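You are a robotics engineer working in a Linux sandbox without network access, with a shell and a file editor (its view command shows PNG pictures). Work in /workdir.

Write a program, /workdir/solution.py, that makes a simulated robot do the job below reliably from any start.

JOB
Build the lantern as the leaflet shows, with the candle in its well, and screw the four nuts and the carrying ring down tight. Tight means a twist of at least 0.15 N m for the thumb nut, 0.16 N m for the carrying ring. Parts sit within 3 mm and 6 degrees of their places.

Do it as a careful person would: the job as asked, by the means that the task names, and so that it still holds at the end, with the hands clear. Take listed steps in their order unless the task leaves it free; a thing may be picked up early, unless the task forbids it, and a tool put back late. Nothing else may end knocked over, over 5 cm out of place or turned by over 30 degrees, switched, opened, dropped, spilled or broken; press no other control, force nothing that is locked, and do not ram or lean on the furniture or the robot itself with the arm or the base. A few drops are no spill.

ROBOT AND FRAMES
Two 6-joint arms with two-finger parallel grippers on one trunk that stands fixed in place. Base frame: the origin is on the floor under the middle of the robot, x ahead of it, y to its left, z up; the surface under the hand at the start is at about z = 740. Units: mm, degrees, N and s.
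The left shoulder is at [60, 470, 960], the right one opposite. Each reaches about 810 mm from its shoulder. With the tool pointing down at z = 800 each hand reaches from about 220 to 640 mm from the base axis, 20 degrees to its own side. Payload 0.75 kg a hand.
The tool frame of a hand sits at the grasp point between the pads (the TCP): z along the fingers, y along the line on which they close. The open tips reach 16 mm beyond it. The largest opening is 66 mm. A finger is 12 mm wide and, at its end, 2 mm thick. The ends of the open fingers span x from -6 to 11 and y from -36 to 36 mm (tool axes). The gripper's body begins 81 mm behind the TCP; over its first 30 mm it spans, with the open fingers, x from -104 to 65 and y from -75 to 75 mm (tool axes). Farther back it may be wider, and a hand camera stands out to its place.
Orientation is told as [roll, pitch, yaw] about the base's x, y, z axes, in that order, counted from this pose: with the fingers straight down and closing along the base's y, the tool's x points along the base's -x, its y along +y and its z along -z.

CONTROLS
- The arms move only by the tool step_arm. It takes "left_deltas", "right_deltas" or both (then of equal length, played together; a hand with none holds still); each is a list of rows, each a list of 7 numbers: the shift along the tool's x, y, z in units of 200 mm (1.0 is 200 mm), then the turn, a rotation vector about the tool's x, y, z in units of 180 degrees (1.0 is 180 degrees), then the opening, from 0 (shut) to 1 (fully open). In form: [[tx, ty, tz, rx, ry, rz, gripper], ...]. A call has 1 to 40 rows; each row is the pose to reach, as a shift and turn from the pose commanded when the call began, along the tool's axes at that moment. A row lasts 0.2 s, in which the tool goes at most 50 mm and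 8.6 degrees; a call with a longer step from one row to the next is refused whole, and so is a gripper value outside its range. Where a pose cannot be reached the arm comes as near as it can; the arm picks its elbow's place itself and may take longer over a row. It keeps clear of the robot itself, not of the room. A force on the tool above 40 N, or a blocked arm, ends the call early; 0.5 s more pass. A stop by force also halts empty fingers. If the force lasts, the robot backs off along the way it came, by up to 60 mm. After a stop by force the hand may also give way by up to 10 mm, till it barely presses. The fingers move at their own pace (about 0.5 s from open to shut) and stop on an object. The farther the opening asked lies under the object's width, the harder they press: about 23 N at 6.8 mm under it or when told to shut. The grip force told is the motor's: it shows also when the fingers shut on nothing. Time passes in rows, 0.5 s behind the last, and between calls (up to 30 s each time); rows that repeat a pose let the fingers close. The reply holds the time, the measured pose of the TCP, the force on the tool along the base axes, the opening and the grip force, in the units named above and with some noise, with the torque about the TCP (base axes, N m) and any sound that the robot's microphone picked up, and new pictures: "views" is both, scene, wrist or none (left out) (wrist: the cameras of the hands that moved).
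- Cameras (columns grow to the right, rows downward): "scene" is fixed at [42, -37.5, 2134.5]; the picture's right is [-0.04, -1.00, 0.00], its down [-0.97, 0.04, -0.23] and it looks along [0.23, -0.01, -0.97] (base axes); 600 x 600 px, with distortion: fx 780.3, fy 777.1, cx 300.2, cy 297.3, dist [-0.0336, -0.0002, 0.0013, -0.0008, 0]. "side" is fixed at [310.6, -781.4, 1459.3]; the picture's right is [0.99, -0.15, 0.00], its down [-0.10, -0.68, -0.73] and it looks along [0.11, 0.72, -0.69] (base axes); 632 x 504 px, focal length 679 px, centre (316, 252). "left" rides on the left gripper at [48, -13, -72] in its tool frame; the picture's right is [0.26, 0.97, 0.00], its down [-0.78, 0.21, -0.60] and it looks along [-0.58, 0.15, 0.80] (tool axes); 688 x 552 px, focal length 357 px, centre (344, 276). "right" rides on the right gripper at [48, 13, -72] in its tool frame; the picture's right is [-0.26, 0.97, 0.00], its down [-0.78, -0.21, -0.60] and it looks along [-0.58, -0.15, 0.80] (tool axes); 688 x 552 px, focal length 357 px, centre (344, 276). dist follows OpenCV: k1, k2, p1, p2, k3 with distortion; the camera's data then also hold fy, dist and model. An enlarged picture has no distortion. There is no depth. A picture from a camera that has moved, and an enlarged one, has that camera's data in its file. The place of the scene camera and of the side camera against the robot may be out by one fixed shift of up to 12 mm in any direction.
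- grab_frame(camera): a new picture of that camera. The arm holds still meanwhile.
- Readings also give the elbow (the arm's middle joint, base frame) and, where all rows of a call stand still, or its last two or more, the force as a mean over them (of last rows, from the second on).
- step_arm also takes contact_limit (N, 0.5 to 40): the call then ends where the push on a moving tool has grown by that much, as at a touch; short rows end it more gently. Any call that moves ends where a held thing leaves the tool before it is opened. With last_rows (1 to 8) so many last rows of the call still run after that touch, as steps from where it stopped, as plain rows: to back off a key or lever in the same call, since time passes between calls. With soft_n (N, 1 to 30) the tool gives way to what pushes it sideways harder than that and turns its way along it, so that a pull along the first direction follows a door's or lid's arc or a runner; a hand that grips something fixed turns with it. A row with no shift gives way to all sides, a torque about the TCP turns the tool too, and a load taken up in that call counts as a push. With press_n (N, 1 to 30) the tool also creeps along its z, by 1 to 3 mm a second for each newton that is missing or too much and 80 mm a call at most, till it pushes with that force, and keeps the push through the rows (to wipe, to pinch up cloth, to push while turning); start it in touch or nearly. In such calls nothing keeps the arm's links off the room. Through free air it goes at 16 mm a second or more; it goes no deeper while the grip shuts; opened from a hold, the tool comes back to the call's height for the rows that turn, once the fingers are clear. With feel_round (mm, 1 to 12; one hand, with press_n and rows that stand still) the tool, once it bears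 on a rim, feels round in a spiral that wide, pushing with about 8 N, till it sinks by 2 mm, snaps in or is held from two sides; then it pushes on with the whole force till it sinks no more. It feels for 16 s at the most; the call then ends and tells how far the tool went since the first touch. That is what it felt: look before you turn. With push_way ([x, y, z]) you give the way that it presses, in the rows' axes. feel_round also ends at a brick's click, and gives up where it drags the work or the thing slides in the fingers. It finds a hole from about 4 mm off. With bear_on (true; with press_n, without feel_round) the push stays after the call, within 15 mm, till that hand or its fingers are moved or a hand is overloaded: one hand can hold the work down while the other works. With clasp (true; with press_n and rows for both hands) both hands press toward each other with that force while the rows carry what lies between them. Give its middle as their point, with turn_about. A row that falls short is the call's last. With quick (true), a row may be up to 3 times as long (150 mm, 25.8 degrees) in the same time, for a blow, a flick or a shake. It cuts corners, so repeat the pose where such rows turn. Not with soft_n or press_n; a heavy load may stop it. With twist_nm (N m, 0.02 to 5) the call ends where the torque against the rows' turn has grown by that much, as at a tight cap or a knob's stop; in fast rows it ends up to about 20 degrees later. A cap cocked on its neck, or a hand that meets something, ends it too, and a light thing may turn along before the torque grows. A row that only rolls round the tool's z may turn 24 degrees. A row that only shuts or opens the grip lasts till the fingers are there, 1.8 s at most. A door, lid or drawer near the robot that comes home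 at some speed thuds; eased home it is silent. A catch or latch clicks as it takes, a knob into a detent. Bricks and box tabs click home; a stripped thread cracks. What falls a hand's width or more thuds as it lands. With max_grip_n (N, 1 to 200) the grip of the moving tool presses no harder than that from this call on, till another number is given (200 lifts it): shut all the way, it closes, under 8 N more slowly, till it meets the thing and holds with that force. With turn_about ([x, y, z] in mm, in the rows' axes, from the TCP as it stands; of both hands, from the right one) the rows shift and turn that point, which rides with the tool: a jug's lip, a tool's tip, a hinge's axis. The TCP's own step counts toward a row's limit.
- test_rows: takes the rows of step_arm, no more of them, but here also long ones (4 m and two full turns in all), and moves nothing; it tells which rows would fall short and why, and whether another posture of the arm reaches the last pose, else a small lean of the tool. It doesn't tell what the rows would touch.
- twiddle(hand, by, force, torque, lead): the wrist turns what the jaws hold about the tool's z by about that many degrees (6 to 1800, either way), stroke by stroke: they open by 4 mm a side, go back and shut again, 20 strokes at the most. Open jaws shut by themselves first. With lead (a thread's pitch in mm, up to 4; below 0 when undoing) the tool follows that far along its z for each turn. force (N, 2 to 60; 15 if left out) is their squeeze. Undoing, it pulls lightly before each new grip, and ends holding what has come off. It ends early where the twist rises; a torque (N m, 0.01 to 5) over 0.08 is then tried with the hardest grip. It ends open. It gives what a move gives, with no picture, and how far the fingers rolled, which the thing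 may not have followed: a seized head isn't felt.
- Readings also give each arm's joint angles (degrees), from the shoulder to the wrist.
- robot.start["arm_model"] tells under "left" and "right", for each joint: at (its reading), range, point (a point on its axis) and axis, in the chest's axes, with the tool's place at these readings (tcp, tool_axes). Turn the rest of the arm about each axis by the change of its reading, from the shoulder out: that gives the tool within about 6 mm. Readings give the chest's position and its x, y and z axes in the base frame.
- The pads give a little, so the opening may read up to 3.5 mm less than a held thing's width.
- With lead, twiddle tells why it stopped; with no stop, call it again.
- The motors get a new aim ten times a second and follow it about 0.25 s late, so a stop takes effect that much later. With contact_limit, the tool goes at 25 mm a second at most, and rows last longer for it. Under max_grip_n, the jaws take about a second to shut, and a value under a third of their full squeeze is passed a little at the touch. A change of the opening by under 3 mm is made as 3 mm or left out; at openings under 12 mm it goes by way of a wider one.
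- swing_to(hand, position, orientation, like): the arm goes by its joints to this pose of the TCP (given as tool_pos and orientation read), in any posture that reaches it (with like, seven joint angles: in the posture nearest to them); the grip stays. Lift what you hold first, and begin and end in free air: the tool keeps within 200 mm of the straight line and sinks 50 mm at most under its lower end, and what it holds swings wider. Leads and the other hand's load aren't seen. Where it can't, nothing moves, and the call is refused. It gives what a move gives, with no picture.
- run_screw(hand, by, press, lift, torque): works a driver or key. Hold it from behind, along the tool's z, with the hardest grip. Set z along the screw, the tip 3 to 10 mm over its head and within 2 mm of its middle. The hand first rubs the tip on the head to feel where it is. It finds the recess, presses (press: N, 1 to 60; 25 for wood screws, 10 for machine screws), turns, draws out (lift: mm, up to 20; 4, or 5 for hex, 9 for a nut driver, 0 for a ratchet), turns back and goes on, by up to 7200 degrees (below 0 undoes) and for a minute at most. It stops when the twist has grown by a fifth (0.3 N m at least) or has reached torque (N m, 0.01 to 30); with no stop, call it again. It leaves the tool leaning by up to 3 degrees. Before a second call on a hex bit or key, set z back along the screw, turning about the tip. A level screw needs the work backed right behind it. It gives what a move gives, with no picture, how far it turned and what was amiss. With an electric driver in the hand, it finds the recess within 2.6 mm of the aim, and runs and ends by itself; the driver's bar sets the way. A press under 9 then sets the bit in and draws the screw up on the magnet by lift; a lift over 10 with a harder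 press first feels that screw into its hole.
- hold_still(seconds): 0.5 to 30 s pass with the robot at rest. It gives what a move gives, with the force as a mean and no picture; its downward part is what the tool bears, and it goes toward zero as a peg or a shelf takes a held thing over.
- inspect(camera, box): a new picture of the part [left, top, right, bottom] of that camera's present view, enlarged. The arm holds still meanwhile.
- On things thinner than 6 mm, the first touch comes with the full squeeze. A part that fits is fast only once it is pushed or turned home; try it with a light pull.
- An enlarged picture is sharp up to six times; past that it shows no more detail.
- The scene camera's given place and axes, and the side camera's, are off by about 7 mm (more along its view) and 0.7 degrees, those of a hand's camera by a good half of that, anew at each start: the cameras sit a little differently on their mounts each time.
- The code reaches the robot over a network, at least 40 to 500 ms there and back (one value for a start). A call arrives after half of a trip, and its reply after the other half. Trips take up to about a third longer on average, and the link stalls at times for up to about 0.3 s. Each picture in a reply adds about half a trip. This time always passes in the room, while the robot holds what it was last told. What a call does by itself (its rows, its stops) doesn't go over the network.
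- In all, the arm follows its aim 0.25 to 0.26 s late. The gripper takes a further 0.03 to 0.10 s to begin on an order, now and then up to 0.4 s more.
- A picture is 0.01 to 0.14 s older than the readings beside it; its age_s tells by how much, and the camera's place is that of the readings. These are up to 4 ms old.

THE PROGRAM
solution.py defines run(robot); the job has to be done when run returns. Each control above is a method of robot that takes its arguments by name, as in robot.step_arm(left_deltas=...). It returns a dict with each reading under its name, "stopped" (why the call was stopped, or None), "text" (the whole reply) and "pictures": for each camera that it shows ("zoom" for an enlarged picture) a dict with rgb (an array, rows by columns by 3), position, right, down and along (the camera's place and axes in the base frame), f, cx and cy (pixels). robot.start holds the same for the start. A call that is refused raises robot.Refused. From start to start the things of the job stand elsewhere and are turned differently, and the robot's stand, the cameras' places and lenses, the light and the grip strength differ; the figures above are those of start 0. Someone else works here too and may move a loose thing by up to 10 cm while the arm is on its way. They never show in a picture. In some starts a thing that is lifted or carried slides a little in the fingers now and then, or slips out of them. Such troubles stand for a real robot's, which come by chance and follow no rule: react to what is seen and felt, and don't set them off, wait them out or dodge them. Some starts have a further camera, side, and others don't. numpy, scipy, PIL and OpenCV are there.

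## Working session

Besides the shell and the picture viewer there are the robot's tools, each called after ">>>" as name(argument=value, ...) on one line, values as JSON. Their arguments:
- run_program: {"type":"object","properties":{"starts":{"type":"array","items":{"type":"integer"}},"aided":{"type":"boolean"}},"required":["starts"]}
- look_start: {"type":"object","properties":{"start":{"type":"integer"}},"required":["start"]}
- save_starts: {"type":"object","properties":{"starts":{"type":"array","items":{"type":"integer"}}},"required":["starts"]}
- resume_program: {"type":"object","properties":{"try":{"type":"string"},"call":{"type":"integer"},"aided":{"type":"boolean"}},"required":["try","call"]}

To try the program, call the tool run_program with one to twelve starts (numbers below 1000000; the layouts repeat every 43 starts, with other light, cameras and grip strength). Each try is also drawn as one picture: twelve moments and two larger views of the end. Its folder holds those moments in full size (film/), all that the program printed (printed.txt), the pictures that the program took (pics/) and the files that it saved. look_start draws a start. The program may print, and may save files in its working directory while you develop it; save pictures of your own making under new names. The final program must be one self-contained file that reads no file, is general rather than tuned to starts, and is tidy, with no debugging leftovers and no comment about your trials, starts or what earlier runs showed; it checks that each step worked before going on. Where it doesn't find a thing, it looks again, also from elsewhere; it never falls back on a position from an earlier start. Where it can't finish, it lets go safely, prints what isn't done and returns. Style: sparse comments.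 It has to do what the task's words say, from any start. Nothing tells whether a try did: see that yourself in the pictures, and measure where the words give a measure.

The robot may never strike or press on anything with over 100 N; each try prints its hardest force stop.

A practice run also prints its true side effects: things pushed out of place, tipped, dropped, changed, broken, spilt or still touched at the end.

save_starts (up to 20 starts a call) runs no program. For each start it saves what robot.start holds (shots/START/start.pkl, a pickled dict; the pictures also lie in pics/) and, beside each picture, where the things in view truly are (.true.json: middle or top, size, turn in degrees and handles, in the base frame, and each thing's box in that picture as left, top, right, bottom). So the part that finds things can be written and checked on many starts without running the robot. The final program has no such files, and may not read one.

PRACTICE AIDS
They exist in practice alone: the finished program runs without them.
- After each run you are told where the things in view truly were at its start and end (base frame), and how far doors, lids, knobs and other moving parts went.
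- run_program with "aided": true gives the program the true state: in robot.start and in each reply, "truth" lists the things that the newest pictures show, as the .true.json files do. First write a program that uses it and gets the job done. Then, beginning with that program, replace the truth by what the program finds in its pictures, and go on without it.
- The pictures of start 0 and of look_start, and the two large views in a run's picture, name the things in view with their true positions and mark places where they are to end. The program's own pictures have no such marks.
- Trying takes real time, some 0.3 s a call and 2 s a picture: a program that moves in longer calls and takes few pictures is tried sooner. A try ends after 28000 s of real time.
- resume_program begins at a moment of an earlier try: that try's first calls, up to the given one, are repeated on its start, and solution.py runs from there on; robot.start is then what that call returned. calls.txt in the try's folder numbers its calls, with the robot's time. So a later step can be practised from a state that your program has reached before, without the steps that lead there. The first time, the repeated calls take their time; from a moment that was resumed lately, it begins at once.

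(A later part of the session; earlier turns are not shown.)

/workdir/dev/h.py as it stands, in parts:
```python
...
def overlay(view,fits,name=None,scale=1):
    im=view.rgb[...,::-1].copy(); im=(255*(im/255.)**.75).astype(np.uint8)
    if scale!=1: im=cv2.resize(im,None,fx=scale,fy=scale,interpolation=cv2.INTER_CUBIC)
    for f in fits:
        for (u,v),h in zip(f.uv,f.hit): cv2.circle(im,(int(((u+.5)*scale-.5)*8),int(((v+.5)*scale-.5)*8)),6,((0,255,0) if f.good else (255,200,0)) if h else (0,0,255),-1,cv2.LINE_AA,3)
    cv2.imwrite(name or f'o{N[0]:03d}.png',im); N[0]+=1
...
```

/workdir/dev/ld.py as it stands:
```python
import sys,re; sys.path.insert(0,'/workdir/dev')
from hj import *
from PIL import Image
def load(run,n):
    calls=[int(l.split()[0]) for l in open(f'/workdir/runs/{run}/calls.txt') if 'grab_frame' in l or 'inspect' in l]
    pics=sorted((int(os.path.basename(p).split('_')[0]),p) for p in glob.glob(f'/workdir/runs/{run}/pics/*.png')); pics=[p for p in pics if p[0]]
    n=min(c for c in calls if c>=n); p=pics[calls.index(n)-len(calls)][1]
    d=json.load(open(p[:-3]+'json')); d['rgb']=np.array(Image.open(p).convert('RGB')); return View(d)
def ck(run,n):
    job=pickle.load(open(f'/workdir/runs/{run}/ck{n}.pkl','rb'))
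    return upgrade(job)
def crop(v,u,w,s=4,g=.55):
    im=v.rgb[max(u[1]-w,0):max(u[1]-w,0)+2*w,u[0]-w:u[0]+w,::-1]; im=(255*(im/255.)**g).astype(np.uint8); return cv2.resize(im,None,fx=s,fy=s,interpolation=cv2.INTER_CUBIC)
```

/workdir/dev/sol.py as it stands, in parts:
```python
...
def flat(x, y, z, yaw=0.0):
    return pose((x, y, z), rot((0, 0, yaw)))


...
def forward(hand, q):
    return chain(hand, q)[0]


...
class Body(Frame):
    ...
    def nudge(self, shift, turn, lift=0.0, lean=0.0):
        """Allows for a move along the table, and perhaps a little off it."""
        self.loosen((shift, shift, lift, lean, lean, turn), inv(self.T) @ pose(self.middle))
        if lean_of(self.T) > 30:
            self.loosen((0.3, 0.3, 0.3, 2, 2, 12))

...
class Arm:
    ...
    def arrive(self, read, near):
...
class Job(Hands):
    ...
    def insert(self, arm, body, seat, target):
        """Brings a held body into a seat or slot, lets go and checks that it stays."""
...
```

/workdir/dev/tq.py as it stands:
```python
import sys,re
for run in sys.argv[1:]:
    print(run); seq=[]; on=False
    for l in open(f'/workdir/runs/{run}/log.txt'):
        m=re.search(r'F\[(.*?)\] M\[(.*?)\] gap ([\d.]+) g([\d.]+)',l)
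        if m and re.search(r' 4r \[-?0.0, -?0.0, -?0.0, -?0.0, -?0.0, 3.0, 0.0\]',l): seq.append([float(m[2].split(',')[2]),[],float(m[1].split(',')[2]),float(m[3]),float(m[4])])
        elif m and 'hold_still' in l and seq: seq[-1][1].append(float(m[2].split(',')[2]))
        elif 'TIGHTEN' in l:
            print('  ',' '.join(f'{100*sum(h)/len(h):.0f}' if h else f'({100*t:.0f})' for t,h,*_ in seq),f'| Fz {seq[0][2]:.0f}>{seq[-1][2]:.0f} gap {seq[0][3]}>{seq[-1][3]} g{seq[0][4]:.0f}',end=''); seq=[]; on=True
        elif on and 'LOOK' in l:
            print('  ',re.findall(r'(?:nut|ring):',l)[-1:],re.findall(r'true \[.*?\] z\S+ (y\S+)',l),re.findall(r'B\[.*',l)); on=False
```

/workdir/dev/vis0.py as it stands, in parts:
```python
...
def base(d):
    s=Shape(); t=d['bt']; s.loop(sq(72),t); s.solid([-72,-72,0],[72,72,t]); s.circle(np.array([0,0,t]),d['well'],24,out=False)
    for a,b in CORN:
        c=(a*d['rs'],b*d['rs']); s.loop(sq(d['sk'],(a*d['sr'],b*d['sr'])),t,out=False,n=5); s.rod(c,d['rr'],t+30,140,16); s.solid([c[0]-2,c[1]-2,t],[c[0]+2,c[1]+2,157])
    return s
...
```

```bash
cd /workdir; W=200 dev/lg 031_start7 100 330 | head -120
```

```text
100 LOOK r v101 base:0.90/255 post:0.87/87 | miss [-0.6,-1.9,138.5,0.2,-0,0.1] true [329,63,957] z897.0 y-14 t0 B[391,102,819] y-14 t0
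102 LOOK r v103 base:0.90/256 post:0.90/87 | miss [-2.1,-2,138.7,-0.8,0.4,0.1] true [328,64,957] z897.0 y-14 t1 B[391,102,819] y-14 t0
104 LOOK r v105 base:0.90/258 post:0.92/87 | miss [-2.7,-4.3,149.6,-0.9,0.3,0.1] true [327,62,968] z908.0 y-14 t1 B[391,102,819] y-14 t0
109 LOOK r v110 base:0.90/252 post:0.85/86 | miss [-0.1,-0.1,131.4,1.4,0.2,-0.2] true [330,64,950] z890.0 y-14 t2 B[391,102,819] y-14 t0
109 > lower right post post
111 LOOK r v112 base:0.96/183 post:0.89/76 | miss [0,0.5,12,0.1,-0.3,-0.2] true [330,66,831] z771.0 y-14 t0 B[391,102,819] y-14 t0
113 LOOK r v114 base:0.95/185 post:0.91/76 | miss [-0.4,-1.8,5.3,-1.1,0.1,1.1] true [330,65,824] z764.0 y-13 t1 B[390,101,819] y-14 t0
118 LOOK r v119 base:0.94/180 post:0.81/79 | miss [-0.6,-0.7,5.8,-0.6,0.3,-1.1] true [330,65,825] z764.0 y-16 t1 B[391,101,819] y-14 t0
120 LOOK r v121 base:0.94/182 post:0.87/75 | miss [0.2,-0.7,5.4,-0,-0.6,0.7] true [329,63,824] z764.0 y-13 t0 B[389,100,819] y-14 t0
125 LOOK r v126 base:0.93/182 post:0.81/68 | miss [0.3,-0.5,0.3,-0.3,-0.1,-0] true [329,64,819] z759.0 y-14 t0 B[389,100,819] y-14 t0
129 LOOK r v130 base:0.96/263 post:0.92/85 | miss [0.4,0.5,0.6,0.4,-0.2,0.5] true [329,64,819] z759.0 y-14 t0
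129 CHECKPOINT 130 t258.7 post
129 > install post
129 > search 
129 PLAN post right cost 12.4 tilt 46/46 camz 0.72 w22 spot [0,0,95] to [350,157,759]
131 LOOK r v132 base+:0.95/341 post:0.94/120 | at [556.7,-85.3,809.9] y-90 true [560,-80,810] z750.0 y-90 t0
139 LOOK r v140 base+:0.91/86 post:0.95/105 | miss [-1.2,0.5,150.2,1.2,0.1,0.5] true [352,162,969] z909.0 y-104 t1 B[389,100,819] y-14 t0
139 > enter right post post
144 LOOK r v145 base+:0.94/95 post:0.95/104 | miss [-0.3,1.5,138.3,0.2,1.1,-0.3] true [354,160,957] z897.0 y-104 t1 B[389,100,819] y-14 t0
146 LOOK r v147 base+:0.93/81 post:0.94/105 | miss [-0,0.8,150.1,0.3,0.9,0] true [353,160,969] z909.0 y-104 t1 B[389,100,819] y-14 t0
151 LOOK r v152 base+:0.91/101 post:0.98/99 | miss [-0,1.6,138.4,-0.1,1,-0.1] true [354,159,957] z897.0 y-104 t1 B[389,100,819] y-14 t0
154 LOOK r v155 base+:0.89/88 post:0.96/97 | miss [1.7,1.1,150.9,-0.2,0.8,-0.1] true [354,158,970] z909.0 y-104 t1 B[389,100,819] y-14 t0
159 LOOK r v160 base+:0.93/115 post:0.95/86 | miss [0.8,-0.4,126.6,-0.1,0.8,0.1] true [352,159,945] z885.0 y-104 t1 B[389,100,819] y-14 t0
159 > lower right post post
161 LOOK r v162 base+:0.98/145 post:0.93/90 | miss [0.2,0.6,10.9,0.1,-0.4,0.4] true [353,162,830] z770.0 y-104 t0 B[389,101,819] y-14 t0
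163 LOOK r v164 base+:0.98/144 post:0.95/93 | miss [0.2,0.3,3.3,0.4,0,0.8] true [352,162,822] z762.0 y-104 t0 B[389,101,819] y-15 t0
165 LOOK r v166 base+:0.96/146 post:0.93/96 | miss [-0.2,0.8,3.5,0.1,-0.2,0.7] true [354,163,822] z762.0 y-104 t0 B[389,102,818] y-15 t0
167 LOOK r v168 base+:0.96/144 post:0.94/100 | miss [0,0.8,5.2,0.1,-0.2,2.2] true [355,163,824] z764.0 y-103 t0 B[389,102,819] y-16 t0
172 LOOK r v173 base+:0.96/144 post:0.92/90 | miss [-0.8,-0.5,0.3,0.1,0.2,0.8] true [356,163,819] z759.0 y-106 t0 B[390,101,818] y-17 t0
176 LOOK r v177 base+:0.90/193 post:0.97/97 | miss [-0.8,-0.6,-0.4,-0.1,0.2,0.7] true [356,163,819] z759.0 y-106 t0
176 CHECKPOINT 177 t347.9 post
176 > install post
176 > search 
176 > ferry post 
176 PLAN post right cost 3.8 tilt 22/22 camz -0.37 w22 spot [0,0,62] to [556,-155,750]
178 LOOK r v179 roof:0.98/226 post:0.89/128 | at [626.6,-155.7,809.9] y89 true [630,-150,810] z750.0 y90 t0
186 LOOK r v187 roof:0.98/133 board:1.00/48 post:0.82/119 | at [556.1,-155.3,846.2] y91 true [560,-150,846] z785.0 y91 t1
186 > enter right post post
190 LOOK r v191 roof:0.99/109 board:0.98/56 post:0.82/119 | at [554.2,-157.3,829.6] y89 true [558,-152,829] z769.0 y89 t1
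190 > lower right post post
192 LOOK r v193 roof:0.99/107 board:0.92/59 post:0.85/117 | at [556.6,-155.1,819.5] y90 true [561,-150,819] z759.0 y90 t0
194 LOOK r v195 roof:0.99/105 board:0.92/60 post:0.85/113 | at [555.9,-155.5,812.7] y90 true [560,-150,812] z752.0 y90 t0
196 LOOK r v197 roof:0.98/104 board:0.95/61 post:0.85/110 | at [556.5,-154.7,810.3] y90 true [561,-150,810] z750.0 y90 t0
200 LOOK r v201 roof:0.92/198 post:0.86/121 | at [557.3,-154.9,809.4] y89 true [561,-150,810] z750.0 y90 t0
200 CHECKPOINT 201 t391.7 post
200 > install post
200 > search 
200 > ferry post 
200 PLAN post right cost 0.7 tilt 12/12 camz -0.21 w22 spot [0,0,62] to [449,-160,740]
202 LOOK r v203 roof:0.98/171 post:0.87/122 | at [556.8,-154.9,809.4] y89 true [561,-150,810] z750.0 y90 t0
202 GROOVES changed
202 TROUBLE the post has moved
202 > install post
202 > search 
202 PLAN post right cost 12.6 tilt 46/46 camz 0.72 w22 spot [0,0,95] to [449,130,759]
204 LOOK r v205 base+:0.94/222 post:0.77/106 | at [556.6,-154.7,809.6] y180 true [561,-150,810] z750.0 y90 t0
204 GROOVES changed
204 TROUBLE the post has moved
204 > install post
204 > search 
204 > ferry post 
204 PLAN post right cost 0.7 tilt 12/12 camz -0.21 w22 spot [0,0,62] to [449,-160,740]
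206 LOOK r v207 roof:0.98/170 post:0.84/122 | at [557.3,-154.8,809.4] y91 true [561,-150,810] z750.0 y90 t0
213 > set_down right post 
214 LOOK r v215 post:0.84/128 | at [452.7,-159.8,832.3] y89 true [456,-155,832] z772.0 y90 t2
220 LOOK r v221 roof:0.96/122 post:0.84/129 | at [447.8,-159.2,800] y90 true [452,-155,800] z740.0 y91 t0
220 CHECKPOINT 221 t429.9 post
220 > install post
220 > search 
220 > ferry post 
220 PLAN post right cost 0.0 tilt 0/0 camz 0.00 w22 spot [0,0,62] to [449,-160,740]
222 LOOK r v223 roof:0.98/143 post:0.84/129 | at [447.8,-159,800] y91 true [452,-155,800] z740.0 y91 t0
228 > set_down right post 
229 LOOK r v230 post:0.83/129 | at [449.9,-159.3,826.3] y90 true [454,-155,826] z766.0 y91 t1
235 LOOK r v236 roof:0.98/139 post:0.87/129 | at [449.9,-160.3,800] y89 true [454,-156,800] z740.0 y90 t0
235 CHECKPOINT 236 t453.9 post
235 > install post
235 > search 
235 > ferry post 
235 PLAN post right cost 0.0 tilt 0/0 camz 0.00 w22 spot [0,0,62] to [449,-160,740]
237 LOOK r v238 roof:0.97/147 post:0.92/129 | at [449.9,-160.5,800.1] y90 true [454,-156,800] z740.0 y90 t0
242 > set_down right post 
243 LOOK r v244 post:0.81/133 | at [450.5,-159.7,826.9] y90 true [454,-155,827] z766.0 y90 t0
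249 LOOK r v250 roof:0.96/128 post:0.91/129 | at [448.7,-159.9,800] y90 true [453,-155,800] z740.0 y90 t0
249 CHECKPOINT 250 t476.3 post
249 > install post
249 > search 
249 > ferry post 
249 PLAN post right cost 0.0 tilt 0/0 camz 0.00 w22 spot [0,0,62] to [449,-160,740]
251 LOOK r v252 roof:0.97/145 post:0.84/129 | at [449,-159.9,800] y90 true [453,-155,800] z740.0 y90 t0
256 > set_down right post 
257 LOOK r v258 post:0.82/130 | at [450.3,-159.5,828.5] y90 true [454,-155,828] z768.0 y90 t0
263 LOOK r v264 roof:0.97/127 post:0.86/129 | at [449.7,-159.1,800] y91 true [454,-155,800] z740.0 y91 t0
263 CHECKPOINT 264 t498.1 post
263 > install post
263 > search 
263 > ferry post 
263 PLAN post right cost 0.0 tilt 0/0 camz 0.00 w22 spot [0,0,62] to [449,-160,740]
265 LOOK r v266 roof:0.98/127 post:0.86/129 | at [449.7,-159.1,800] y91 true [454,-155,800] z740.0 y91 t0
270 > set_down right post 
271 LOOK r v272 post:0.79/129 | at [450.7,-159.7,826.9] y89 true [454,-155,827] z767.0 y90 t1
277 LOOK r v278 roof:0.98/127 post:0.84/129 | at [449.7,-161.2,800] y90 true [454,-156,800] z740.0 y91 t0
277 CHECKPOINT 278 t520.4 post
277 > install post
277 > search 
277 > ferry post 
277 PLAN post right cost 0.0 tilt 0/0 camz 0.00 w22 spot [0,0,62] to [449,-160,740]
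279 LOOK r v280 roof:0.95/146 post:0.87/129 | at [449.6,-161,800] y91 true [454,-156,800] z740.0 y91 t0
284 > set_down right post 
285 LOOK r v286 post:0.85/133 | at [450.3,-157.9,828.2] y89 true [454,-153,828] z768.0 y90 t1
291 LOOK r v292 roof:0.97/128 post:0.84/129 | at [448.8,-159.9,800] y89 true [453,-155,800] z740.0 y90 t0
291 CHECKPOINT 292 t542.8 post
291 > install post
291 > search 
291 > ferry post 
291 PLAN post right cost 0.0 tilt 0/0 camz 0.00 w22 spot [0,0,62] to [449,-160,740]
293 LOOK r v294 roof:0.97/147 post:0.86/129 | at [448.7,-160,800] y89 true [453,-155,800] z740.0 y90 t0
298 > set_down right post 
299 LOOK r v300 post:0.81/134 | at [450.2,-159.4,826.5] y90 true [454,-155,826] z766.0 y91 t1
305 LOOK r v306 roof:0.97/139 post:0.88/129 | at [448.2,-160.5,800] y89 true [452,-156,800] z740.0 y90 t0
```

```bash
cd /workdir && W=220 dev/lg 031_start38 1130 1240 | head -70
```

```text
1137 LOOK l v1138 base+:0.77/96 nut:0.80/44 | miss [0.9,1.8,20.5,-1.1,0.4,0] true [349,-2,915] z909.0 y66 t0 B[291,-43,819] y-99 t0
1137 > enter left nut nut
1141 LOOK l v1142 base+:0.84/55 nut:0.80/44 | miss [-0.8,1.8,4.8,-0,0.5,0] true [348,-1,899] z893.0 y75 t0 B[291,-43,819] y-99 t0
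1145 LOOK l v1146 base+:0.77/128 nut:0.81/52 | miss [-1.3,1.6,5.5,-0.2,1,-0] true [348,-1,899] z893.0 y75 t0
1145 CHECKPOINT 1146 t1811.1 nut
1145 > screw nut
1149 LOOK r v1150 base+:0.57/213 nut:0.80/55 | miss [-1.7,0.8,4.8,-0,-0,-0] true [348,-1,899] z893.0 y75 t0
1158 LOOK r v1159 base+:0.72/189 nut:0.76/55(s20) | miss [-0.6,0.9,3.2,0.1,-0.2,0] true [349,-3,898] z892.0 y109 t0 B[292,-44,819] y-99 t0
1167 LOOK r v1168 base+:0.77/183 nut:0.75/55 | miss [0.1,0.8,2.3,-0.2,-0.3,-0] true [349,-2,898] z891.0 y152 t0 B[292,-44,819] y-99 t0
1175 LOOK r v1176 base+:0.70/182 nut:0.78/55 | miss [0.5,0.4,1.4,-0.4,0,-0] true [349,-2,897] z890.0 y-163 t0 B[292,-43,819] y-99 t0
1183 LOOK r v1184 base+:0.75/180 nut:0.75/55 | miss [0.6,-0.1,0.8,-0.3,0.2,-0] true [349,-1,896] z889.0 y-118 t0 B[292,-43,819] y-99 t0
1193 LOOK r v1194 base+:0.69/186 nut:0.76/55 | miss [0.3,-0.5,-0.1,0.2,0.3,0] true [349,0,895] z888.0 y-73 t0 B[292,-42,819] y-98 t0
1202 LOOK r v1203 board:0.10/20! base+:0.18/175! nut:0.19/47! | miss [-0.2,-0.5,-0.9,0.3,0.1,-0] true [373,10,894] z887.0 y-141 t0 B[356,-59,819] y-59 t0
1202 LOOK r v1204 base+:0.12/171! board:0.30/20! nut:0.16/45! | miss [-0.5,0.3,-0.9,0,-0.3,0] true [373,10,894] z887.0 y-141 t0
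1202 DISCOVER nut False [335,-33,746]
1202 TROUBLE the nut is not where it was
1202 > install nut
1202 > search 
1206 DISCOVER nut False [455,-79,746] nut:0.35/52! nut:0.33/49! nut:0.35/55!
1206 PLAN nut right cost 1.2 tilt 0/0 camz 0.00 w20.5 spot [0,0,7] to [344,-5,893]
1214 LOOK r v1215 base+:0.15/108! board:0.25/48! nut:0.15/54! | miss [0.1,0,3.3,0.1,-0,-0] true [373,10,894] z887.0 y-141 t0
1214 DISCOVER nut False [460,15,746]
1214 TROUBLE the nut is not where it was
1214 > install nut
1214 > search 
1216 DISCOVER nut False [396,21,746] nut:0.36/53! nut:0.36/55! nut:0.33/46!
1216 PLAN nut right cost 1.2 tilt 0/0 camz 0.00 w20.5 spot [0,0,7] to [344,-6,893]
1224 LOOK r v1225 base+:0.18/94! board:0.14/50! nut:0.15/54! | miss [-0,-0,3.8,0.1,0.4,0] true [373,10,894] z887.0 y-141 t0
1224 DISCOVER nut False [480,15,746] nut:0.30/57!
1224 TROUBLE the nut is not where it was
1224 > install nut
1224 > search 
1226 DISCOVER nut False [455,-79,746] nut:0.33/46! nut:0.37/52! nut:0.33/55!
1226 PLAN nut right cost 1.2 tilt 0/0 camz 0.00 w20.5 spot [0,0,7] to [344,-6,893]
1234 LOOK r v1235 base+:0.15/111! board:0.13/45! nut:0.22/55! | miss [-0,-0,3.9,-0.1,0.4,0] true [373,10,894] z887.0 y-141 t0
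1234 DISCOVER nut False [465,17,746]
1234 TROUBLE the nut is not where it was
1234 > install nut
1234 > search 
1236 DISCOVER nut False [396,21,746] nut:0.31/55! nut:0.37/52! nut:0.39/46!
1236 PLAN nut right cost 1.2 tilt 0/0 camz 0.00 w20.5 spot [0,0,7] to [344,-6,893]
```

```bash
cd /workdir && W=230 dev/lg 031_start38 1184 1203 -s; grep -n "^#1198\|^#1199\|^#1200" -A1 runs/031_start38/log.txt | cut -c1-400; python3 dev/tq.py 031_start38 2>&1 | tail -20
```

```text
#1185  R 2r [1.1,2.1,-2.6,-0.3,-0.1,-0.1,31] -> t1896.1 [342.3,10.1,905.3] [0.4,4.1,-141.4] F[-2.1,-0.9,-0.7] M[0.13,-0.02,-0.01] gap 30.8 g0.1
#1186  R 2r [-0.3,-1.2,-3.5,0.3,-0.1,0.5,31] -> t1897.2 [342.1,8.9,905.5] [0.5,3.7,-141.6] F[-1.8,-2.4,0] M[0.04,-0.08,-0.03] gap 30.8 g0.1
#1187  R 2r [0.4,-2.8,-6.3,0.3,0.6,-0.3,31] -> t1898.3 [341.6,9.8,909.2] [0.4,3.7,-141.7] F[-1.1,-0.8,-1] M[0.06,-0.1,0] gap 30.8 g0.0
#1188  R 2r [0,0,0,0,0,0,0] -> t1899.6 [341.7,9.7,909.4] [0.3,3.7,-141.7] F[0.72,0.39,-0.6] M[-0.01,-0.07,-0.01] gap 18.5 g22.6
#1189  R 1r [-6.7,-12.3,15.5,0.2,-1,-1.5,0] -> t1900.5 [342.2,10.8,909.3] [0.4,4,-141.7] F[-1.4,-6,8.3] M[-0.16,0.05,-0.05] gap 18.5 g22.2
#1190  R {'twist_nm': 0.15} 28r [0,0,0,-0,-0,-44,0] -> t1906.8 [343.8,11.4,908.3] [3.2,2.7,-97] F[1.3,-3.8,8.2] M[-0.09,-0.07,0.02] gap 18.5 g23.3
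#1191  R 1r [-4.4,13.9,-5,-0.7,0.1,1.1,0] -> t1907.7 [343.7,10.9,908.3] [3.2,2.7,-97.2] F[-1.6,-3.5,2.2] M[0.06,-0.01,0.03] gap 18.5 g22.9
#1192  R 2r [0,0,0,0,0,0,31] -> t1909.0 [343,11.3,908.2] [3.1,2.7,-97.2] F[-0.1,-0.67,0.88] M[-0.09,0.04,-0.01] gap 30.8 g0.0
#1193  R 15r [0,0,0,-0,0,44.6,31] -> t1912.7 [341.8,12.6,908.2] [0.3,3.9,-142.1] F[-2.3,-4.6,-0.5] M[0.08,-0.03,-0.02] gap 30.8 g0.0
LOOK r v1194 base+:0.69/186 nut:0.76/55 | miss [0.3,-0.5,-0.1,0.2,0.3,0] true [349,0,895] z888.0 y-73 t0 B[292,-42,819] y-98 t0
#1195  R 2r [0,2.1,-0.6,-0.2,0.1,-0.4,31] -> t1914.9 [342.2,12.7,908.4] [0.4,4,-141.6] F[-0.5,-0.2,0.2] M[-0.03,0.02,-0.04] gap 30.8 g0.0
#1196  R 2r [-0.4,-0,-11.1,0.5,0.9,-0.1,31] -> t1916.0 [341.3,11.3,906.1] [0.4,4,-141.2] F[1.9,3.8,-0.6] M[-0.02,-0.01,-0.01] gap 30.8 g0.2
#1197  R 2r [0,0,0,0,0,0,0] -> t1917.2 [341.6,11.1,906.4] [0.4,4.1,-141.2] F[3.27,6.01,-0.11] M[-0.16,0.02,0.02] gap 18.5 g23.2
#1198  R 1r [-7.4,-15,18.8,0,-1.2,-1.7,0] -> t1918.1 [341.8,11.7,906.1] [0.3,4.2,-141.2] F[2.3,-2.3,11.1] M[-0.18,0.11,-0.07] gap 18.5 g22.8
#1199  R {'twist_nm': 0.15} 28r [0,0,0,-0,0,-44,0] -> t1924.4 [342.4,11.6,905] [3.5,2.9,-96.3] F[1.4,-3.9,7.4] M[0.05,-0.02,0.04] gap 18.5 g22.9
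#1200  R 1r [-4.7,12.7,-5.9,-0.7,0.3,0.9,0] -> t1925.3 [342.3,11.3,905.1] [3.5,2.9,-96.6] F[0,-1.4,4.8] M[0.09,-0.01,0.02] gap 18.5 g22.9
#1201  R 2r [0,0,0,0,0,0,31] -> t1926.6 [341,12.1,904.9] [3.4,3,-96.6] F[1.3,1.62,1.34] M[-0.06,0.04,-0.04] gap 30.8 g0.0
#1202  R 15r [0,0,0,0,-0,44.8,31] -> t1930.2 [335.7,15.5,907.2] [0.1,4.7,-141.1] F[-1.1,0.7,1] M[-0.07,-0.03,-0.07] gap 30.4 g0.0
LOOK r v1203 board:0.10/20! base+:0.18/175! nut:0.19/47! | miss [-0.2,-0.5,-0.9,0.3,0.1,-0] true [373,10,894] z887.0 y-141 t0 B[356,-59,819] y-59 t0
LOOK r v1204 base+:0.12/171! board:0.30/20! nut:0.16/45! | miss [-0.5,0.3,-0.9,0,-0.3,0] true [373,10,894] z887.0 y-141 t0
DISCOVER nut False [335,-33,746]
TROUBLE the nut is not where it was
> install nut
> search 
1310:#1198 [4096] R  1r [-7.4, -15.0, 18.8, 0.0, -1.2, -1.7, 0.0] -> t1918.1 [341.8, 11.7, 906.1] [0.3, 4.2, -141.2] F[2.3, -2.3, 11.1] M[-0.18, 0.11, -0.07] gap 18.5 g22.8
1311:#1199 [4100] R {'twist_nm': 0.15} 28r [0.0, 0.0, 0.0, -0.0, 0.0, -44.0, 0.0] -> t1924.4 [342.4, 11.6, 905.0] [3.5, 2.9, -96.3] F[1.4, -3.9, 7.4] M[0.05, -0.02, 0.04] gap 18.5 g22.9
1312:#1200 [4122] R  1r [-4.7, 12.7, -5.9, -0.7, 0.3, 0.9, 0.0] -> t1925.3 [342.3, 11.3, 905.1] [3.5, 2.9, -96.6] F[0.0, -1.4, 4.8] M[0.09, -0.01, 0.02] gap 18.5 g22.9
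1313-#1201 [4126] R  2r [0.0, 0.0, 0.0, 0.0, 0.0, 0.0, 31.0] -> t1926.6 [341.0, 12.1, 904.9] [3.4, 3.0, -96.6] F[1.3, 1.62, 1.34] M[-0.06, 0.04, -0.04] gap 30.8 g0.0
031_start38
   16 17 18 23 20 20 20 14 16 19 (16) (16) (13) (11) (9) (0) (0) (-1) (11) 19 | Fz -0>-6 gap 18.9>18.5 g23   ['nut:'] ['y-166'] ['B[289.0, -37.0, 819.0] y-92 t0']
   (6) (-1) (1) (16) 18 23 21 21 21 20 20 18 17 (13) (16) (14) (10) (7) (4) (1) | Fz 0>-0 gap 19.2>18.9 g23   ['nut:'] ['y-173'] ['B[289.0, -37.0, 819.0] y-93 t0']
   (15) 15 16 17 20 20 19 15 18 14 16 14 (16) 10 (11) (10) (4) (0) (2) (8) | Fz -0>-1 gap 18.5>18.5 g23   ['nut:'] ['y-32'] ['B[287.0, -36.0, 819.0] y-94 t0']
   (11) (5) (1) (-5) (9) 16 20 23 19 20 20 18 18 16 (16) 12 (12) (8) (9) (1) | Fz 0>0 gap 19.6>19.2 g23   ['nut:'] ['y-39'] ['B[287.0, -37.0, 819.0] y-94 t0']
   15 (15) (15) (9) (7) (6) (6) (-2) (7) (13) 14 16 17 20 16 16 17 18 15 17 | Fz -0>-0 gap 19.9>19.6 g24   ['nut:'] ['y107'] ['B[293.0, -42.0, 819.0] y-96 t0']
   19 17 18 14 14 13 14 (9) (9) (11) (7) (6) (2) (1) (0) (7) 17 20 20 20 | Fz -0>0 gap 18.9>19.2 g23   ['nut:'] ['y96'] ['B[291.0, -43.0, 819.0] y-99 t0']
```

```bash
cd /workdir && dev/mv 031_start38 2 1 1194 1203; ls runs/031_start38/film | head -30; grep -n "true\|B\[" runs/031_start38/log.txt | sed -n '1,0p'; grep -h "LOOK" runs/031_start23/log.txt | grep -n "v71[0-9]\|v70[0-9]\|v69" | cut -c1-220
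```

```text
00_0s.png
01_79s.png
02_170s.png
03_268s.png
04_521s.png
05_800s.png
06_1099s.png
07_1498s.png
08_1942s.png
09_1994s.png
10_2045s.png
11_2089s.png
37:    LOOK r v39 base:1.00/25 nut:0.81/54 | at [306.2, 18.2, 746.5] y0 true [312.0, 22.0, 746.0] z740.0 y-127 t0
198:  LOOK r v696 base+:0.68/62 nut:0.88/56 | miss [-1.2, -1.3, 2.8, -1.1, -0.0, -0.0] true [355.0, -175.0, 898.0] z891.0 y-136 t0 B[402.0, -122.0, 819.0] y-87 t0
199:  LOOK r v704 base+:0.60/57 nut:0.79/56 | miss [-1.7, -0.1, 1.8, -0.9, 0.9, -0.0] true [355.0, -174.0, 897.0] z890.0 y-90 t0 B[402.0, -122.0, 819.0] y-87 t0
200:  LOOK r v712 base+:0.67/55 nut:0.86/56!(s31) | miss [-1.4, 1.1, 1.0, -0.0, 1.3, -0.0] true [354.0, -173.0, 896.0] z889.0 y-45 t0 B[401.0, -121.0, 819.0] y-88 t0
201:  LOOK r v713 base+:0.65/57 nut:0.87/55!(s32) | miss [1.3, 1.2, 1.0, 1.3, -0.2, 0.0] true [354.0, -173.0, 896.0] z889.0 y-45 t0
202:  LOOK r v715 base+:0.81/227(s28) nut:0.78/55 | miss [0.4, -0.0, 3.1, -0.3, -0.7, -0.0] true [354.0, -173.0, 896.0] z889.0 y-45 t0
203:  LOOK r v717 base+:0.79/130 board:0.57/14! nut:0.81/54 | miss [-0.5, 0.1, 2.2, -0.1, -0.2, -0.0] true [354.0, -173.0, 896.0] z889.0 y-45 t0
```

View /workdir/view/a.png

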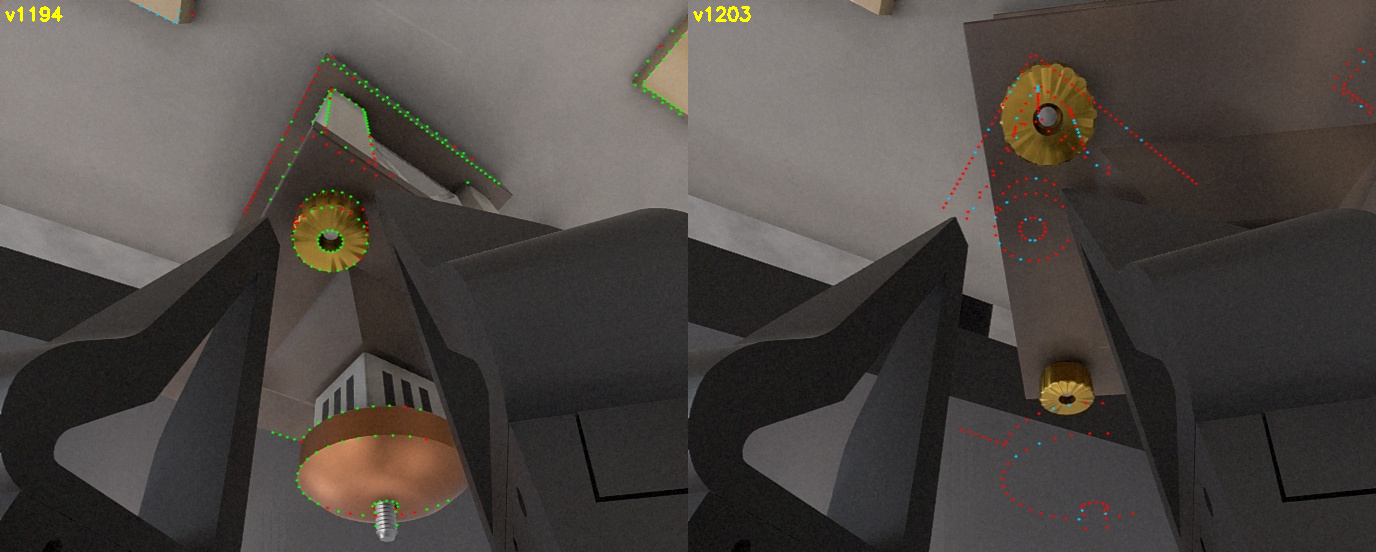

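```bash
cd /workdir && sed -n 1203,1208p runs/031_start38/calls.txt | cut -c1-200; cat > /tmp/t8.py <<'EOF'
import sys; sys.path.insert(0,'/workdir/dev')
from ld import *
job=ck('031_start38',1146); w=job.world
print(list(job.cameras))
for a in job.arms: a.arrive(forward(a.hand,PARKED),PARKED)
nut=[s.body for s in job.seats['nut'] if s.body and not s.done][0]; seat=nut.seat
job.base.nudge(2,2)
import itertools
calls=[l for l in open('runs/031_start38/calls.txt') if l.split()[0] in map(str,range(1204,1214))]
print(''.join(c[:150]+'\n' for c in calls))
EOF
python3 /tmp/t8.py
```

```text
1203 1930.5 s grab_frame
1204 1932.1 s grab_frame
1205 1940.4 s step_arm
1206 1941.8 s step_arm
1207 1942.0 s grab_frame
1208 1942.3 s inspect
['scene', 'side']
1204 1932.1 s grab_frame

1205 1940.4 s step_arm

1206 1941.8 s step_arm

1207 1942.0 s grab_frame

1208 1942.3 s inspect

1209 1942.8 s inspect

1210 1943.2 s inspect

1211 1943.6 s inspect

1212 1944.0 s grab_frame

1213 1944.3 s inspect
```

```bash
cd /workdir && cat > /tmp/t8.py <<'EOF'
import sys; sys.path.insert(0,'/workdir/dev')
from ld import *
job=ck('031_start38',1146); w=job.world
for a in job.arms: a.arrive(forward(a.hand,PARKED),PARKED)
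nut=[s.body for s in job.seats['nut'] if s.body and not s.done][0]; seat=nut.seat
job.base.nudge(4,4)
v=load('031_start38',1213)
nut.put(seat.local@flat(0,0,4),seat.parent,(0.7,0.7,2.5,0.7,0.7,2))
f=w.fit(v,job.cameras['side'],[nut],ROUGH_NOISE); print(f.share,f.count,f.x,f.surprise)
overlay(v,[setattr(f,'good',1) or f],'view/a.png')
EOF
python3 /tmp/t8.py
```

```text
0.8958333333333334 48 [ 22.78   6.89 -19.85   0.7   -0.37  -0.62] 5.114190418395544
```

View /workdir/view/a.png

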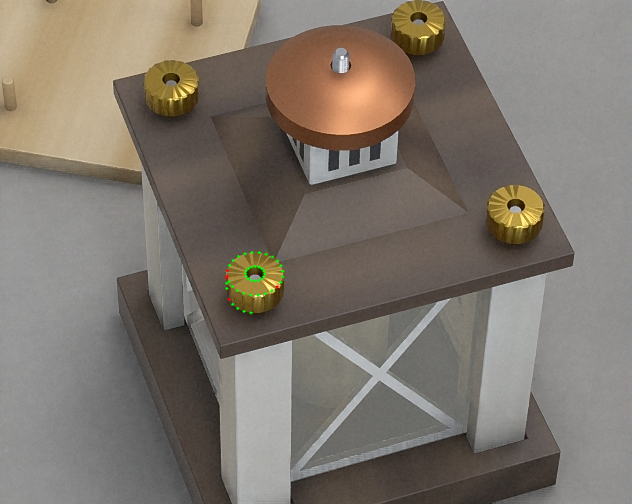

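```bash
cd /workdir && grep -c "GROOVES" runs/02[67]_*/log.txt runs/031_*/log.txt; dev/mv 031_start7 2 1 203 205; for a in "11 625 650" "11 962 985" "17 120 140" "17 198 212" "17 385 400" "22 440 456"; do set -- $a; echo "== $1"; W=200 dev/lg 031_start$1 $2 $3 | grep -v "> search\|> free_hands"; done
```

```text
runs/026_start0/log.txt:0
runs/026_start15/log.txt:0
runs/026_start21/log.txt:0
runs/026_start3/log.txt:0
runs/026_start32/log.txt:0
runs/026_start8/log.txt:0
runs/027_start0/log.txt:0
runs/027_start10/log.txt:0
runs/027_start19/log.txt:0
runs/027_start28/log.txt:0
runs/027_start29/log.txt:0
runs/027_start32/log.txt:0
runs/027_start5/log.txt:0
runs/027_start6/log.txt:0
runs/031_start11/log.txt:0
runs/031_start13/log.txt:0
runs/031_start17/log.txt:0
runs/031_start22/log.txt:0
runs/031_start23/log.txt:0
runs/031_start38/log.txt:0
runs/031_start41/log.txt:0
runs/031_start7/log.txt:2
== 11
630 LOOK r v631 base+:0.59/49 nut:0.83/24 | miss [1.9,-9.2,0.8,2.8,0.1,0] true [214,-82,896] z889.0 y-126 t3 B[274,-40,823] y173 t3
636 TROUBLE the nut is not in the fingers
636 > recover
641 > screw nut
646 LOOK r v647 base+:0.68/60(s14) nut:0.84/55 | miss [1.2,0.5,1,1.7,0.5,0] true [207,-89,895] z888.0 y-108 t0
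== 11
963 > stand_by right  
964 LOOK r v965 base+:0.95/42 roof+:0.86/28 ring:0.90/99 | miss [-3.2,-3.6,10,-0,1.1,-0] 
964 LOOK l v966 base+:0.77/239(s14) roof+:0.78/146 ring:0.85/53 | miss [-3.3,-3.6,10.1,-0,1.1,-0] 
964 > enter right ring ring
970 LOOK r v971 base+:0.89/71 roof+:0.53/30 ring:0.39/98! | miss [-0.5,0.5,7,0.4,-0.4,-0] 
970 TROUBLE the ring was not seen in the hand
970 > recover
974 LOOK r v975 base+:0.83/172 ring:0.96/115(s17) | miss [-0.4,-0.4,5.8,0,-0.2,0] 
974 LOOK l v976 base+:0.73/401 ring:0.93/113 | miss [-0.3,-0.3,6.1,-0.1,-0.2,0] 
977 > install ring
977 PLAN ring right cost 1.1 tilt 0/0 camz 0.00 w24 spot [0,0,7] to [246,-18,943]
980 LOOK r v981 base+:0.73/224 ring:0.88/99 | miss [-0.5,-0.4,6.2,-0,-0.2,-0] 
980 CHECKPOINT 981 t1681.5 ring
980 > screw ring
982 LOOK r v983 base+:0.69/277 ring:0.92/97 | miss [-0.5,-0.3,6.2,-0,-0.2,0] 
== 17
121 LOOK r v122 base+:0.93/248 post:0.98/85 | miss [0,-0.3,1.2,0.2,0,0.3] true [267,24,819] z759.0 y-88 t0
121 CHECKPOINT 122 t211.0 post
121 > install post
121 PLAN post right cost 3.0 tilt 12/12 camz -0.21 w22 spot [0,0,62] to [368,23,759]
123 LOOK r v124 roof:0.91/175 post:0.94/129 | at [578.5,-256.6,810.1] y90 true [580,-250,810] z750.0 y90 t0
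129 LOOK r v130 base+:0.73/178 post:0.40/112! | miss [-0.5,3.9,144.5,1.4,0.6,-0] true [368,21,935] z873.0 y-178 t12 B[318,-24,819] y2 t0
129 TROUBLE the post was not seen in the hand
129 > recover
129 > put_back right post
131 > set_down right post 
132 LOOK r v133 base+:0.79/66 post:0.42/115! | at [460.1,-73.1,829.5] y-180 true [460,-71,801] z740.0 y-179 t10
138 LOOK r v139 base+:0.80/99 post:0.83/129 | at [459,-89.2,800] y172 true [458,-86,800] z740.0 y172 t0
140 > install post
140 PLAN post right cost 3.2 tilt 12/12 camz -0.21 w22 spot [0,0,62] to [369,25,759]
== 17
198 LOOK l v199 candle:0.95/82 | at [290.5,220,778] y0 true [287,222,778] z740.0 y64 t0
204 LOOK l v205 base+:0.88/119 candle:0.49/78!(s52) | miss [0.6,-1,19.7,0.2,-0.2,-0] true [317,-25,797] z759.0 y47 t0 B[318,-24,819] y2 t0
204 TROUBLE the candle was not seen in the hand
204 > recover
204 > put_back left candle
206 > set_down left candle 
207 LOOK l v208 base+:0.85/182 candle:0.29/80! | at [352.8,115,806] y-120 true [351,118,786] z748.0 y-59 t1
== 17
386 LOOK l v387 cowl:1.00/48 | at [550.8,328.8,748] y0 true [547,333,748] z740.0 y58 t0
392 ! stopped in row 1 (left hand): the held thing left the tool; the commanded pose is now the measured one
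392 TROUBLE the arm was stopped on its way
392 > recover
396 > install cowl
396 DISCOVER cowl True [551,326,748] cowl:1.00/63
396 PLAN cowl left cost 1.4 tilt 12/12 camz 0.21 w54 spot [0,0,4] to [318,-28,923]
== 22
441 LOOK l v442 cowl:1.00/56 | at [250.7,247.2,748] y-0 true [246,247,748] z740.0 y26 t0
447 ! heard: thud | stopped in row 13 (left hand): the held thing left the tool; the commanded pose is now the measured one
447 TROUBLE the arm was stopped on its way
447 > recover
451 > install cowl
451 DISCOVER cowl True [302,111,748] cowl:0.97/61
451 PLAN cowl left cost 1.6 tilt 12/12 camz 0.21 w54 spot [0,0,5] to [274,-31,923]
456 LOOK l v457 cowl:1.00/48 | at [301.6,111.6,748] y0 true [297,112,748] z740.0 y-3 t0
```

View /workdir/view/a.png

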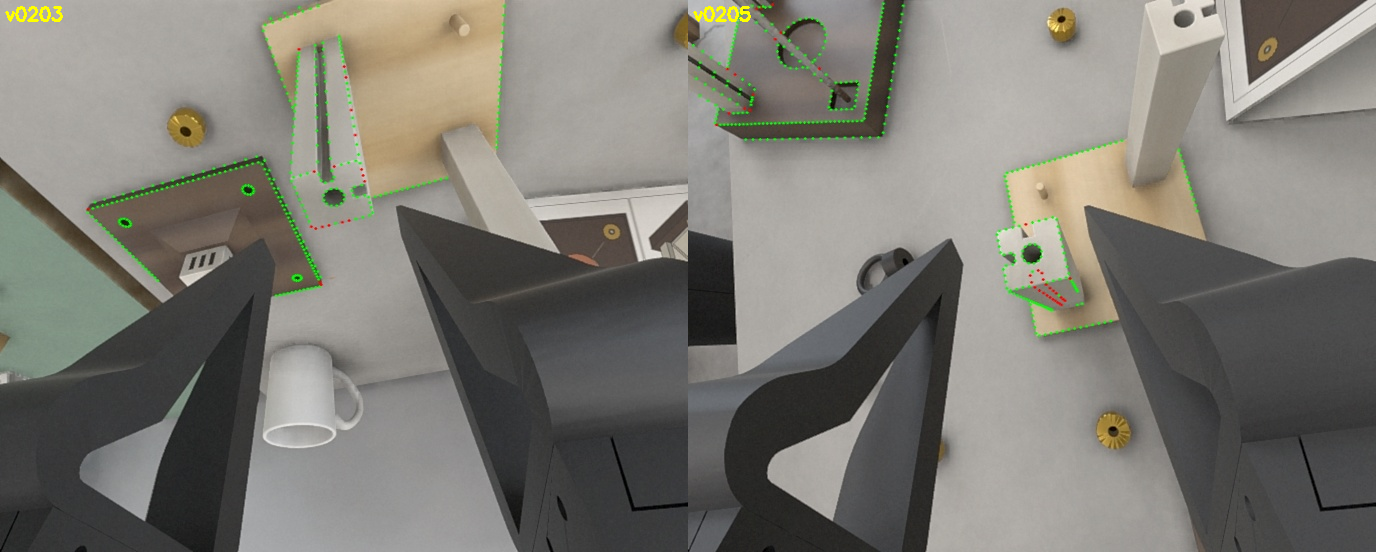

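```bash
cd /workdir && W=200 dev/lg 031_start11 566 700 | grep -v "> search\|> free_hands"; W=200 dev/lg 031_start11 614 637 -s; dev/mv 031_start11 2 1 623 631
```

```text
566 LOOK r v567 base+:0.77/223 nut:0.75/56 | miss [0.4,-1,-0.7,0.5,-1,0] true [321,-96,893] z887.0 y52 t0 B[279,-40,819] y172 t0
568 CHECKPOINT 568 t960.6 nut
568 > install nut
568 PLAN nut right cost 0.1 tilt 0/0 camz -0.00 w20.5 spot [0,0,7] to [220,-81,893]
569 LOOK r v570 nut:0.85/55 | at [355.4,-308.9,746.5] y0 true [357,-309,746] z740.0 y10 t0
569 TROUBLE the nut has moved
569 > install nut
569 PLAN nut right cost 0.0 tilt 0/0 camz -0.00 w20.5 spot [0,0,7] to [220,-81,893]
571 LOOK r v572 nut:0.82/55 | at [355.3,-309.1,746.5] y0 true [357,-309,746] z740.0 y10 t0
578 LOOK r v579 base+:0.76/249 nut:0.95/40 | miss [-1.6,2.2,18.6,-0.6,1.2,0] true [218,-82,913] z907.0 y45 t0 B[279,-40,819] y172 t0
578 > enter right nut nut
582 LOOK r v583 base+:0.78/238 nut:0.88/40 | miss [1.5,0.6,4.3,-0,0.6,0] true [222,-83,899] z893.0 y45 t0 B[278,-40,819] y172 t0
586 LOOK r v587 base+:0.75/257 nut:0.75/55 | miss [1.2,0.5,3.7,0.1,0.9,0] true [222,-83,899] z893.0 y45 t0
586 CHECKPOINT 587 t990.5 nut
586 > screw nut
588 LOOK r v589 base+:0.93/61(s14) nut:0.85/54 | miss [-1.7,-0.3,4.1,-0,0.1,-0] true [222,-83,899] z893.0 y45 t0
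597 LOOK r v598 base+:0.97/38 nut:0.89/56 | miss [-1.4,1,4,-0.5,0,0] true [222,-84,899] z892.0 y89 t0 B[278,-41,819] y172 t0
606 LOOK r v607 base+:0.97/39 nut:0.88/56 | miss [-0.2,1.7,3.2,-0.6,0.5,-0] true [223,-84,898] z891.0 y133 t0 B[279,-41,819] y173 t0
614 LOOK r v615 base+:0.92/38 nut:0.88/56 | miss [1,1.4,2.2,0.1,1,0] true [223,-84,897] z890.0 y176 t0 B[279,-41,819] y173 t0
622 LOOK r v623 base+:0.90/39 nut:0.84/56 | miss [1.6,0.2,1.5,0.9,0.7,0] true [223,-84,896] z889.0 y-142 t0 B[279,-41,819] y173 t0
630 LOOK r v631 base+:0.59/49 nut:0.83/24 | miss [1.9,-9.2,0.8,2.8,0.1,0] true [214,-82,896] z889.0 y-126 t3 B[274,-40,823] y173 t3
636 TROUBLE the nut is not in the fingers
636 > recover
641 > screw nut
646 LOOK r v647 base+:0.68/60(s14) nut:0.84/55 | miss [1.2,0.5,1,1.7,0.5,0] true [207,-89,895] z888.0 y-108 t0
655 LOOK r v656 base+:0.88/41 nut:0.84/55 | miss [1,-0.5,0.8,1.1,-0.7,-0] true [207,-89,894] z888.0 y-64 t0 B[254,-36,819] y-177 t0
660 ! stopped in row 23 (right hand): the torque grew by the amount asked; the commanded pose is now the measured one
663 LOOK r v664 base+:0.88/43 nut:0.82/56 | miss [-0.8,-0.8,0.2,-1,-0.7,0] true [207,-89,893] z887.0 y48 t0 B[254,-36,819] y-177 t0
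697 TIGHTEN 0.253
699 LOOK r v700 base+:0.85/48 nut:0.82/55 | miss [-0.6,-0.8,0.2,-1.1,-0.8,-0] true [207,-90,893] z887.0 y41 t0 B[253,-37,819] y-176 t0
#614  R 15r [0,0,0,-0,0,44.4,31] -> t1046.8 [220.4,-80.3,910.1] [-1.6,0.3,-136.2] F[-0.7,-2.6,0.4] M[0.05,-0.05,0.01] gap 30.8 g0.0
LOOK r v615 base+:0.92/38 nut:0.88/56 | miss [1,1.4,2.2,0.1,1,0] true [223,-84,897] z890.0 y176 t0 B[279,-41,819] y173 t0
#616  R 2r [0,-3,-12.6,0.7,0.7,-0.6,31] -> t1048.3 [220,-81.7,911.8] [-1.4,-0.1,-135.9] F[-0.1,0.5,-1.7] M[0.07,-0.07,0.02] gap 30.8 g0.0
#617  R 2r [0,0,0,0,0,0,0] -> t1049.6 [219.2,-81.3,912.2] [-1.5,-0.1,-135.8] F[0.98,1.1,-0.91] M[-0.06,0.04,-0.01] gap 19.6 g33.2
#618  R 1r [1.5,5,16,-0.7,-0.9,0.4,0] -> t1050.5 [218.9,-80.6,911.8] [-1.7,0.1,-135.4] F[-5.6,-9.1,12.4] M[-0.12,0.11,0] gap 19.6 g33.0
#619  R {'twist_nm': 0.15} 28r [0,0,0,0,-0,-44,0] -> t1056.8 [220,-80.5,910.6] [-1.2,1.6,-91.2] F[-2.7,-6.2,9.3] M[0,-0.06,0.02] gap 19.6 g32.8
#620  R 1r [1,-1.9,-3.2,0.2,0.5,-0.5,0] -> t1057.7 [220,-80.5,910.6] [-1.3,1.6,-91.4] F[-2.9,-4.1,5] M[-0.05,-0.09,0] gap 19.6 g32.8
#621  R 2r [0,0,0,0,0,0,31] -> t1058.9 [221.2,-80.1,910.9] [-1.3,1.9,-91.3] F[-0.88,-1.37,1.72] M[-0.08,0.01,-0.02] gap 30.6 g0.0
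#622  R 15r [0,0,0,-0,-0,45,31] -> t1062.6 [221.6,-79.3,910.1] [-2.2,0.6,-136.6] F[0.4,-0.3,0.9] M[-0.05,0.05,0.02] gap 30.6 g0.1
LOOK r v623 base+:0.90/39 nut:0.84/56 | miss [1.6,0.2,1.5,0.9,0.7,0] true [223,-84,896] z889.0 y-142 t0 B[279,-41,819] y173 t0
#624  R 2r [-0.4,-2.2,-8,-0,0.5,-1.1,31] -> t1064.1 [219.9,-80.8,910.3] [-1.7,0.2,-135.7] F[0.3,0.3,-1.2] M[0.05,0,-0.03] gap 30.6 g0.0
#625  R 2r [0,0,0,0,0,0,0] -> t1065.4 [219.5,-80.5,910.4] [-1.8,0.2,-135.3] F[0.31,0.08,-0.94] M[0,-0.04,-0.07] gap 19.6 g33.0
#626  R 1r [2.4,4,12,-0.1,-0.4,0.6,0] -> t1066.3 [220.1,-79,909.8] [-2,0.7,-135.4] F[-3.7,-3.8,6.3] M[-0.15,0.1,0] gap 18.5 g32.8
#627  R {'twist_nm': 0.15} 28r [0,0,0,-0,0,-44,0] -> t1072.6 [219.7,-78.4,909] [-1,1.8,-91.2] F[-2.5,-3.7,5.6] M[-0.08,-0.01,0.03] gap 18.4 g32.8
#628  R 1r [0.4,-3.4,-1.5,0.1,-0.1,-0.4,0] -> t1073.4 [219.7,-78.3,909.1] [-1.1,1.8,-91.3] F[-2.4,-3.3,5.2] M[0.05,-0.07,0.04] gap 18.4 g32.7
#629  R 2r [0,0,0,0,0,0,31] -> t1074.5 [219.9,-78.3,908.8] [-1,1.8,-91.5] F[-0.41,-1.21,1.34] M[-0.05,0.06,0.01] gap 31.3 g0.2
#630  R 15r [0,0,0,-0,0,44,31] -> t1078.2 [236.1,-81.7,910.9] [-1.7,1.5,-137.9] F[4.5,-0.1,3.4] M[0.1,-0.06,-0.1] gap 31.0 g0.0
LOOK r v631 base+:0.59/49 nut:0.83/24 | miss [1.9,-9.2,0.8,2.8,0.1,0] true [214,-82,896] z889.0 y-126 t3 B[274,-40,823] y173 t3
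#632  R 2r [-4.5,-2.8,-10.9,0.3,0.3,-0.4,31] -> t1080.0 [227.7,-80.7,912.4] [-2.1,0.9,-137] F[5.1,6,-1] M[0.07,-0.05,-0.08] gap 31.3 g0.0
#633  R 2r [-4,-4.1,0.7,-0.5,-0.3,-1.2,31] -> t1081.1 [221.7,-79.9,912.8] [-1.7,0.9,-135.9] F[5.2,5.6,0.7] M[0.03,0.02,-0.1] gap 31.3 g0.1
#634  R 2r [-2.6,-2.3,7,-0,-1.3,-0.1,31] -> t1082.2 [216.9,-79.4,913.1] [-1.9,0.4,-135.3] F[2.9,2.9,1] M[0.07,-0.08,-0.07] gap 31.3 g0.1
#635  R 2r [2.6,3.5,3.1,-0.3,0.2,0.7,31] -> t1083.3 [218,-79.6,912.7] [-1.7,0.6,-135.4] F[3.4,1.6,4.5] M[0.01,0.12,-0.07] gap 31.1 g0.2
#636  R 2r [0,0,0,0,0,0,0] -> t1084.5 [218.8,-78.3,913.3] [-1.7,0.7,-135.4] F[3.41,2.49,3.89] M[0.09,-0.04,-0.05] gap 0.0 g24.3
TROUBLE the nut is not in the fingers
> recover
> free_hands
#637  R 1r [0.9,-0.7,-1.3,0.1,0.2,-0,0] -> t1085.4 [219.1,-77.9,913.2] [-1.6,0.6,-135.4] F[2.6,2.5,1.7] M[0.11,-0.04,-0.02] gap 0.0 g24.2
```

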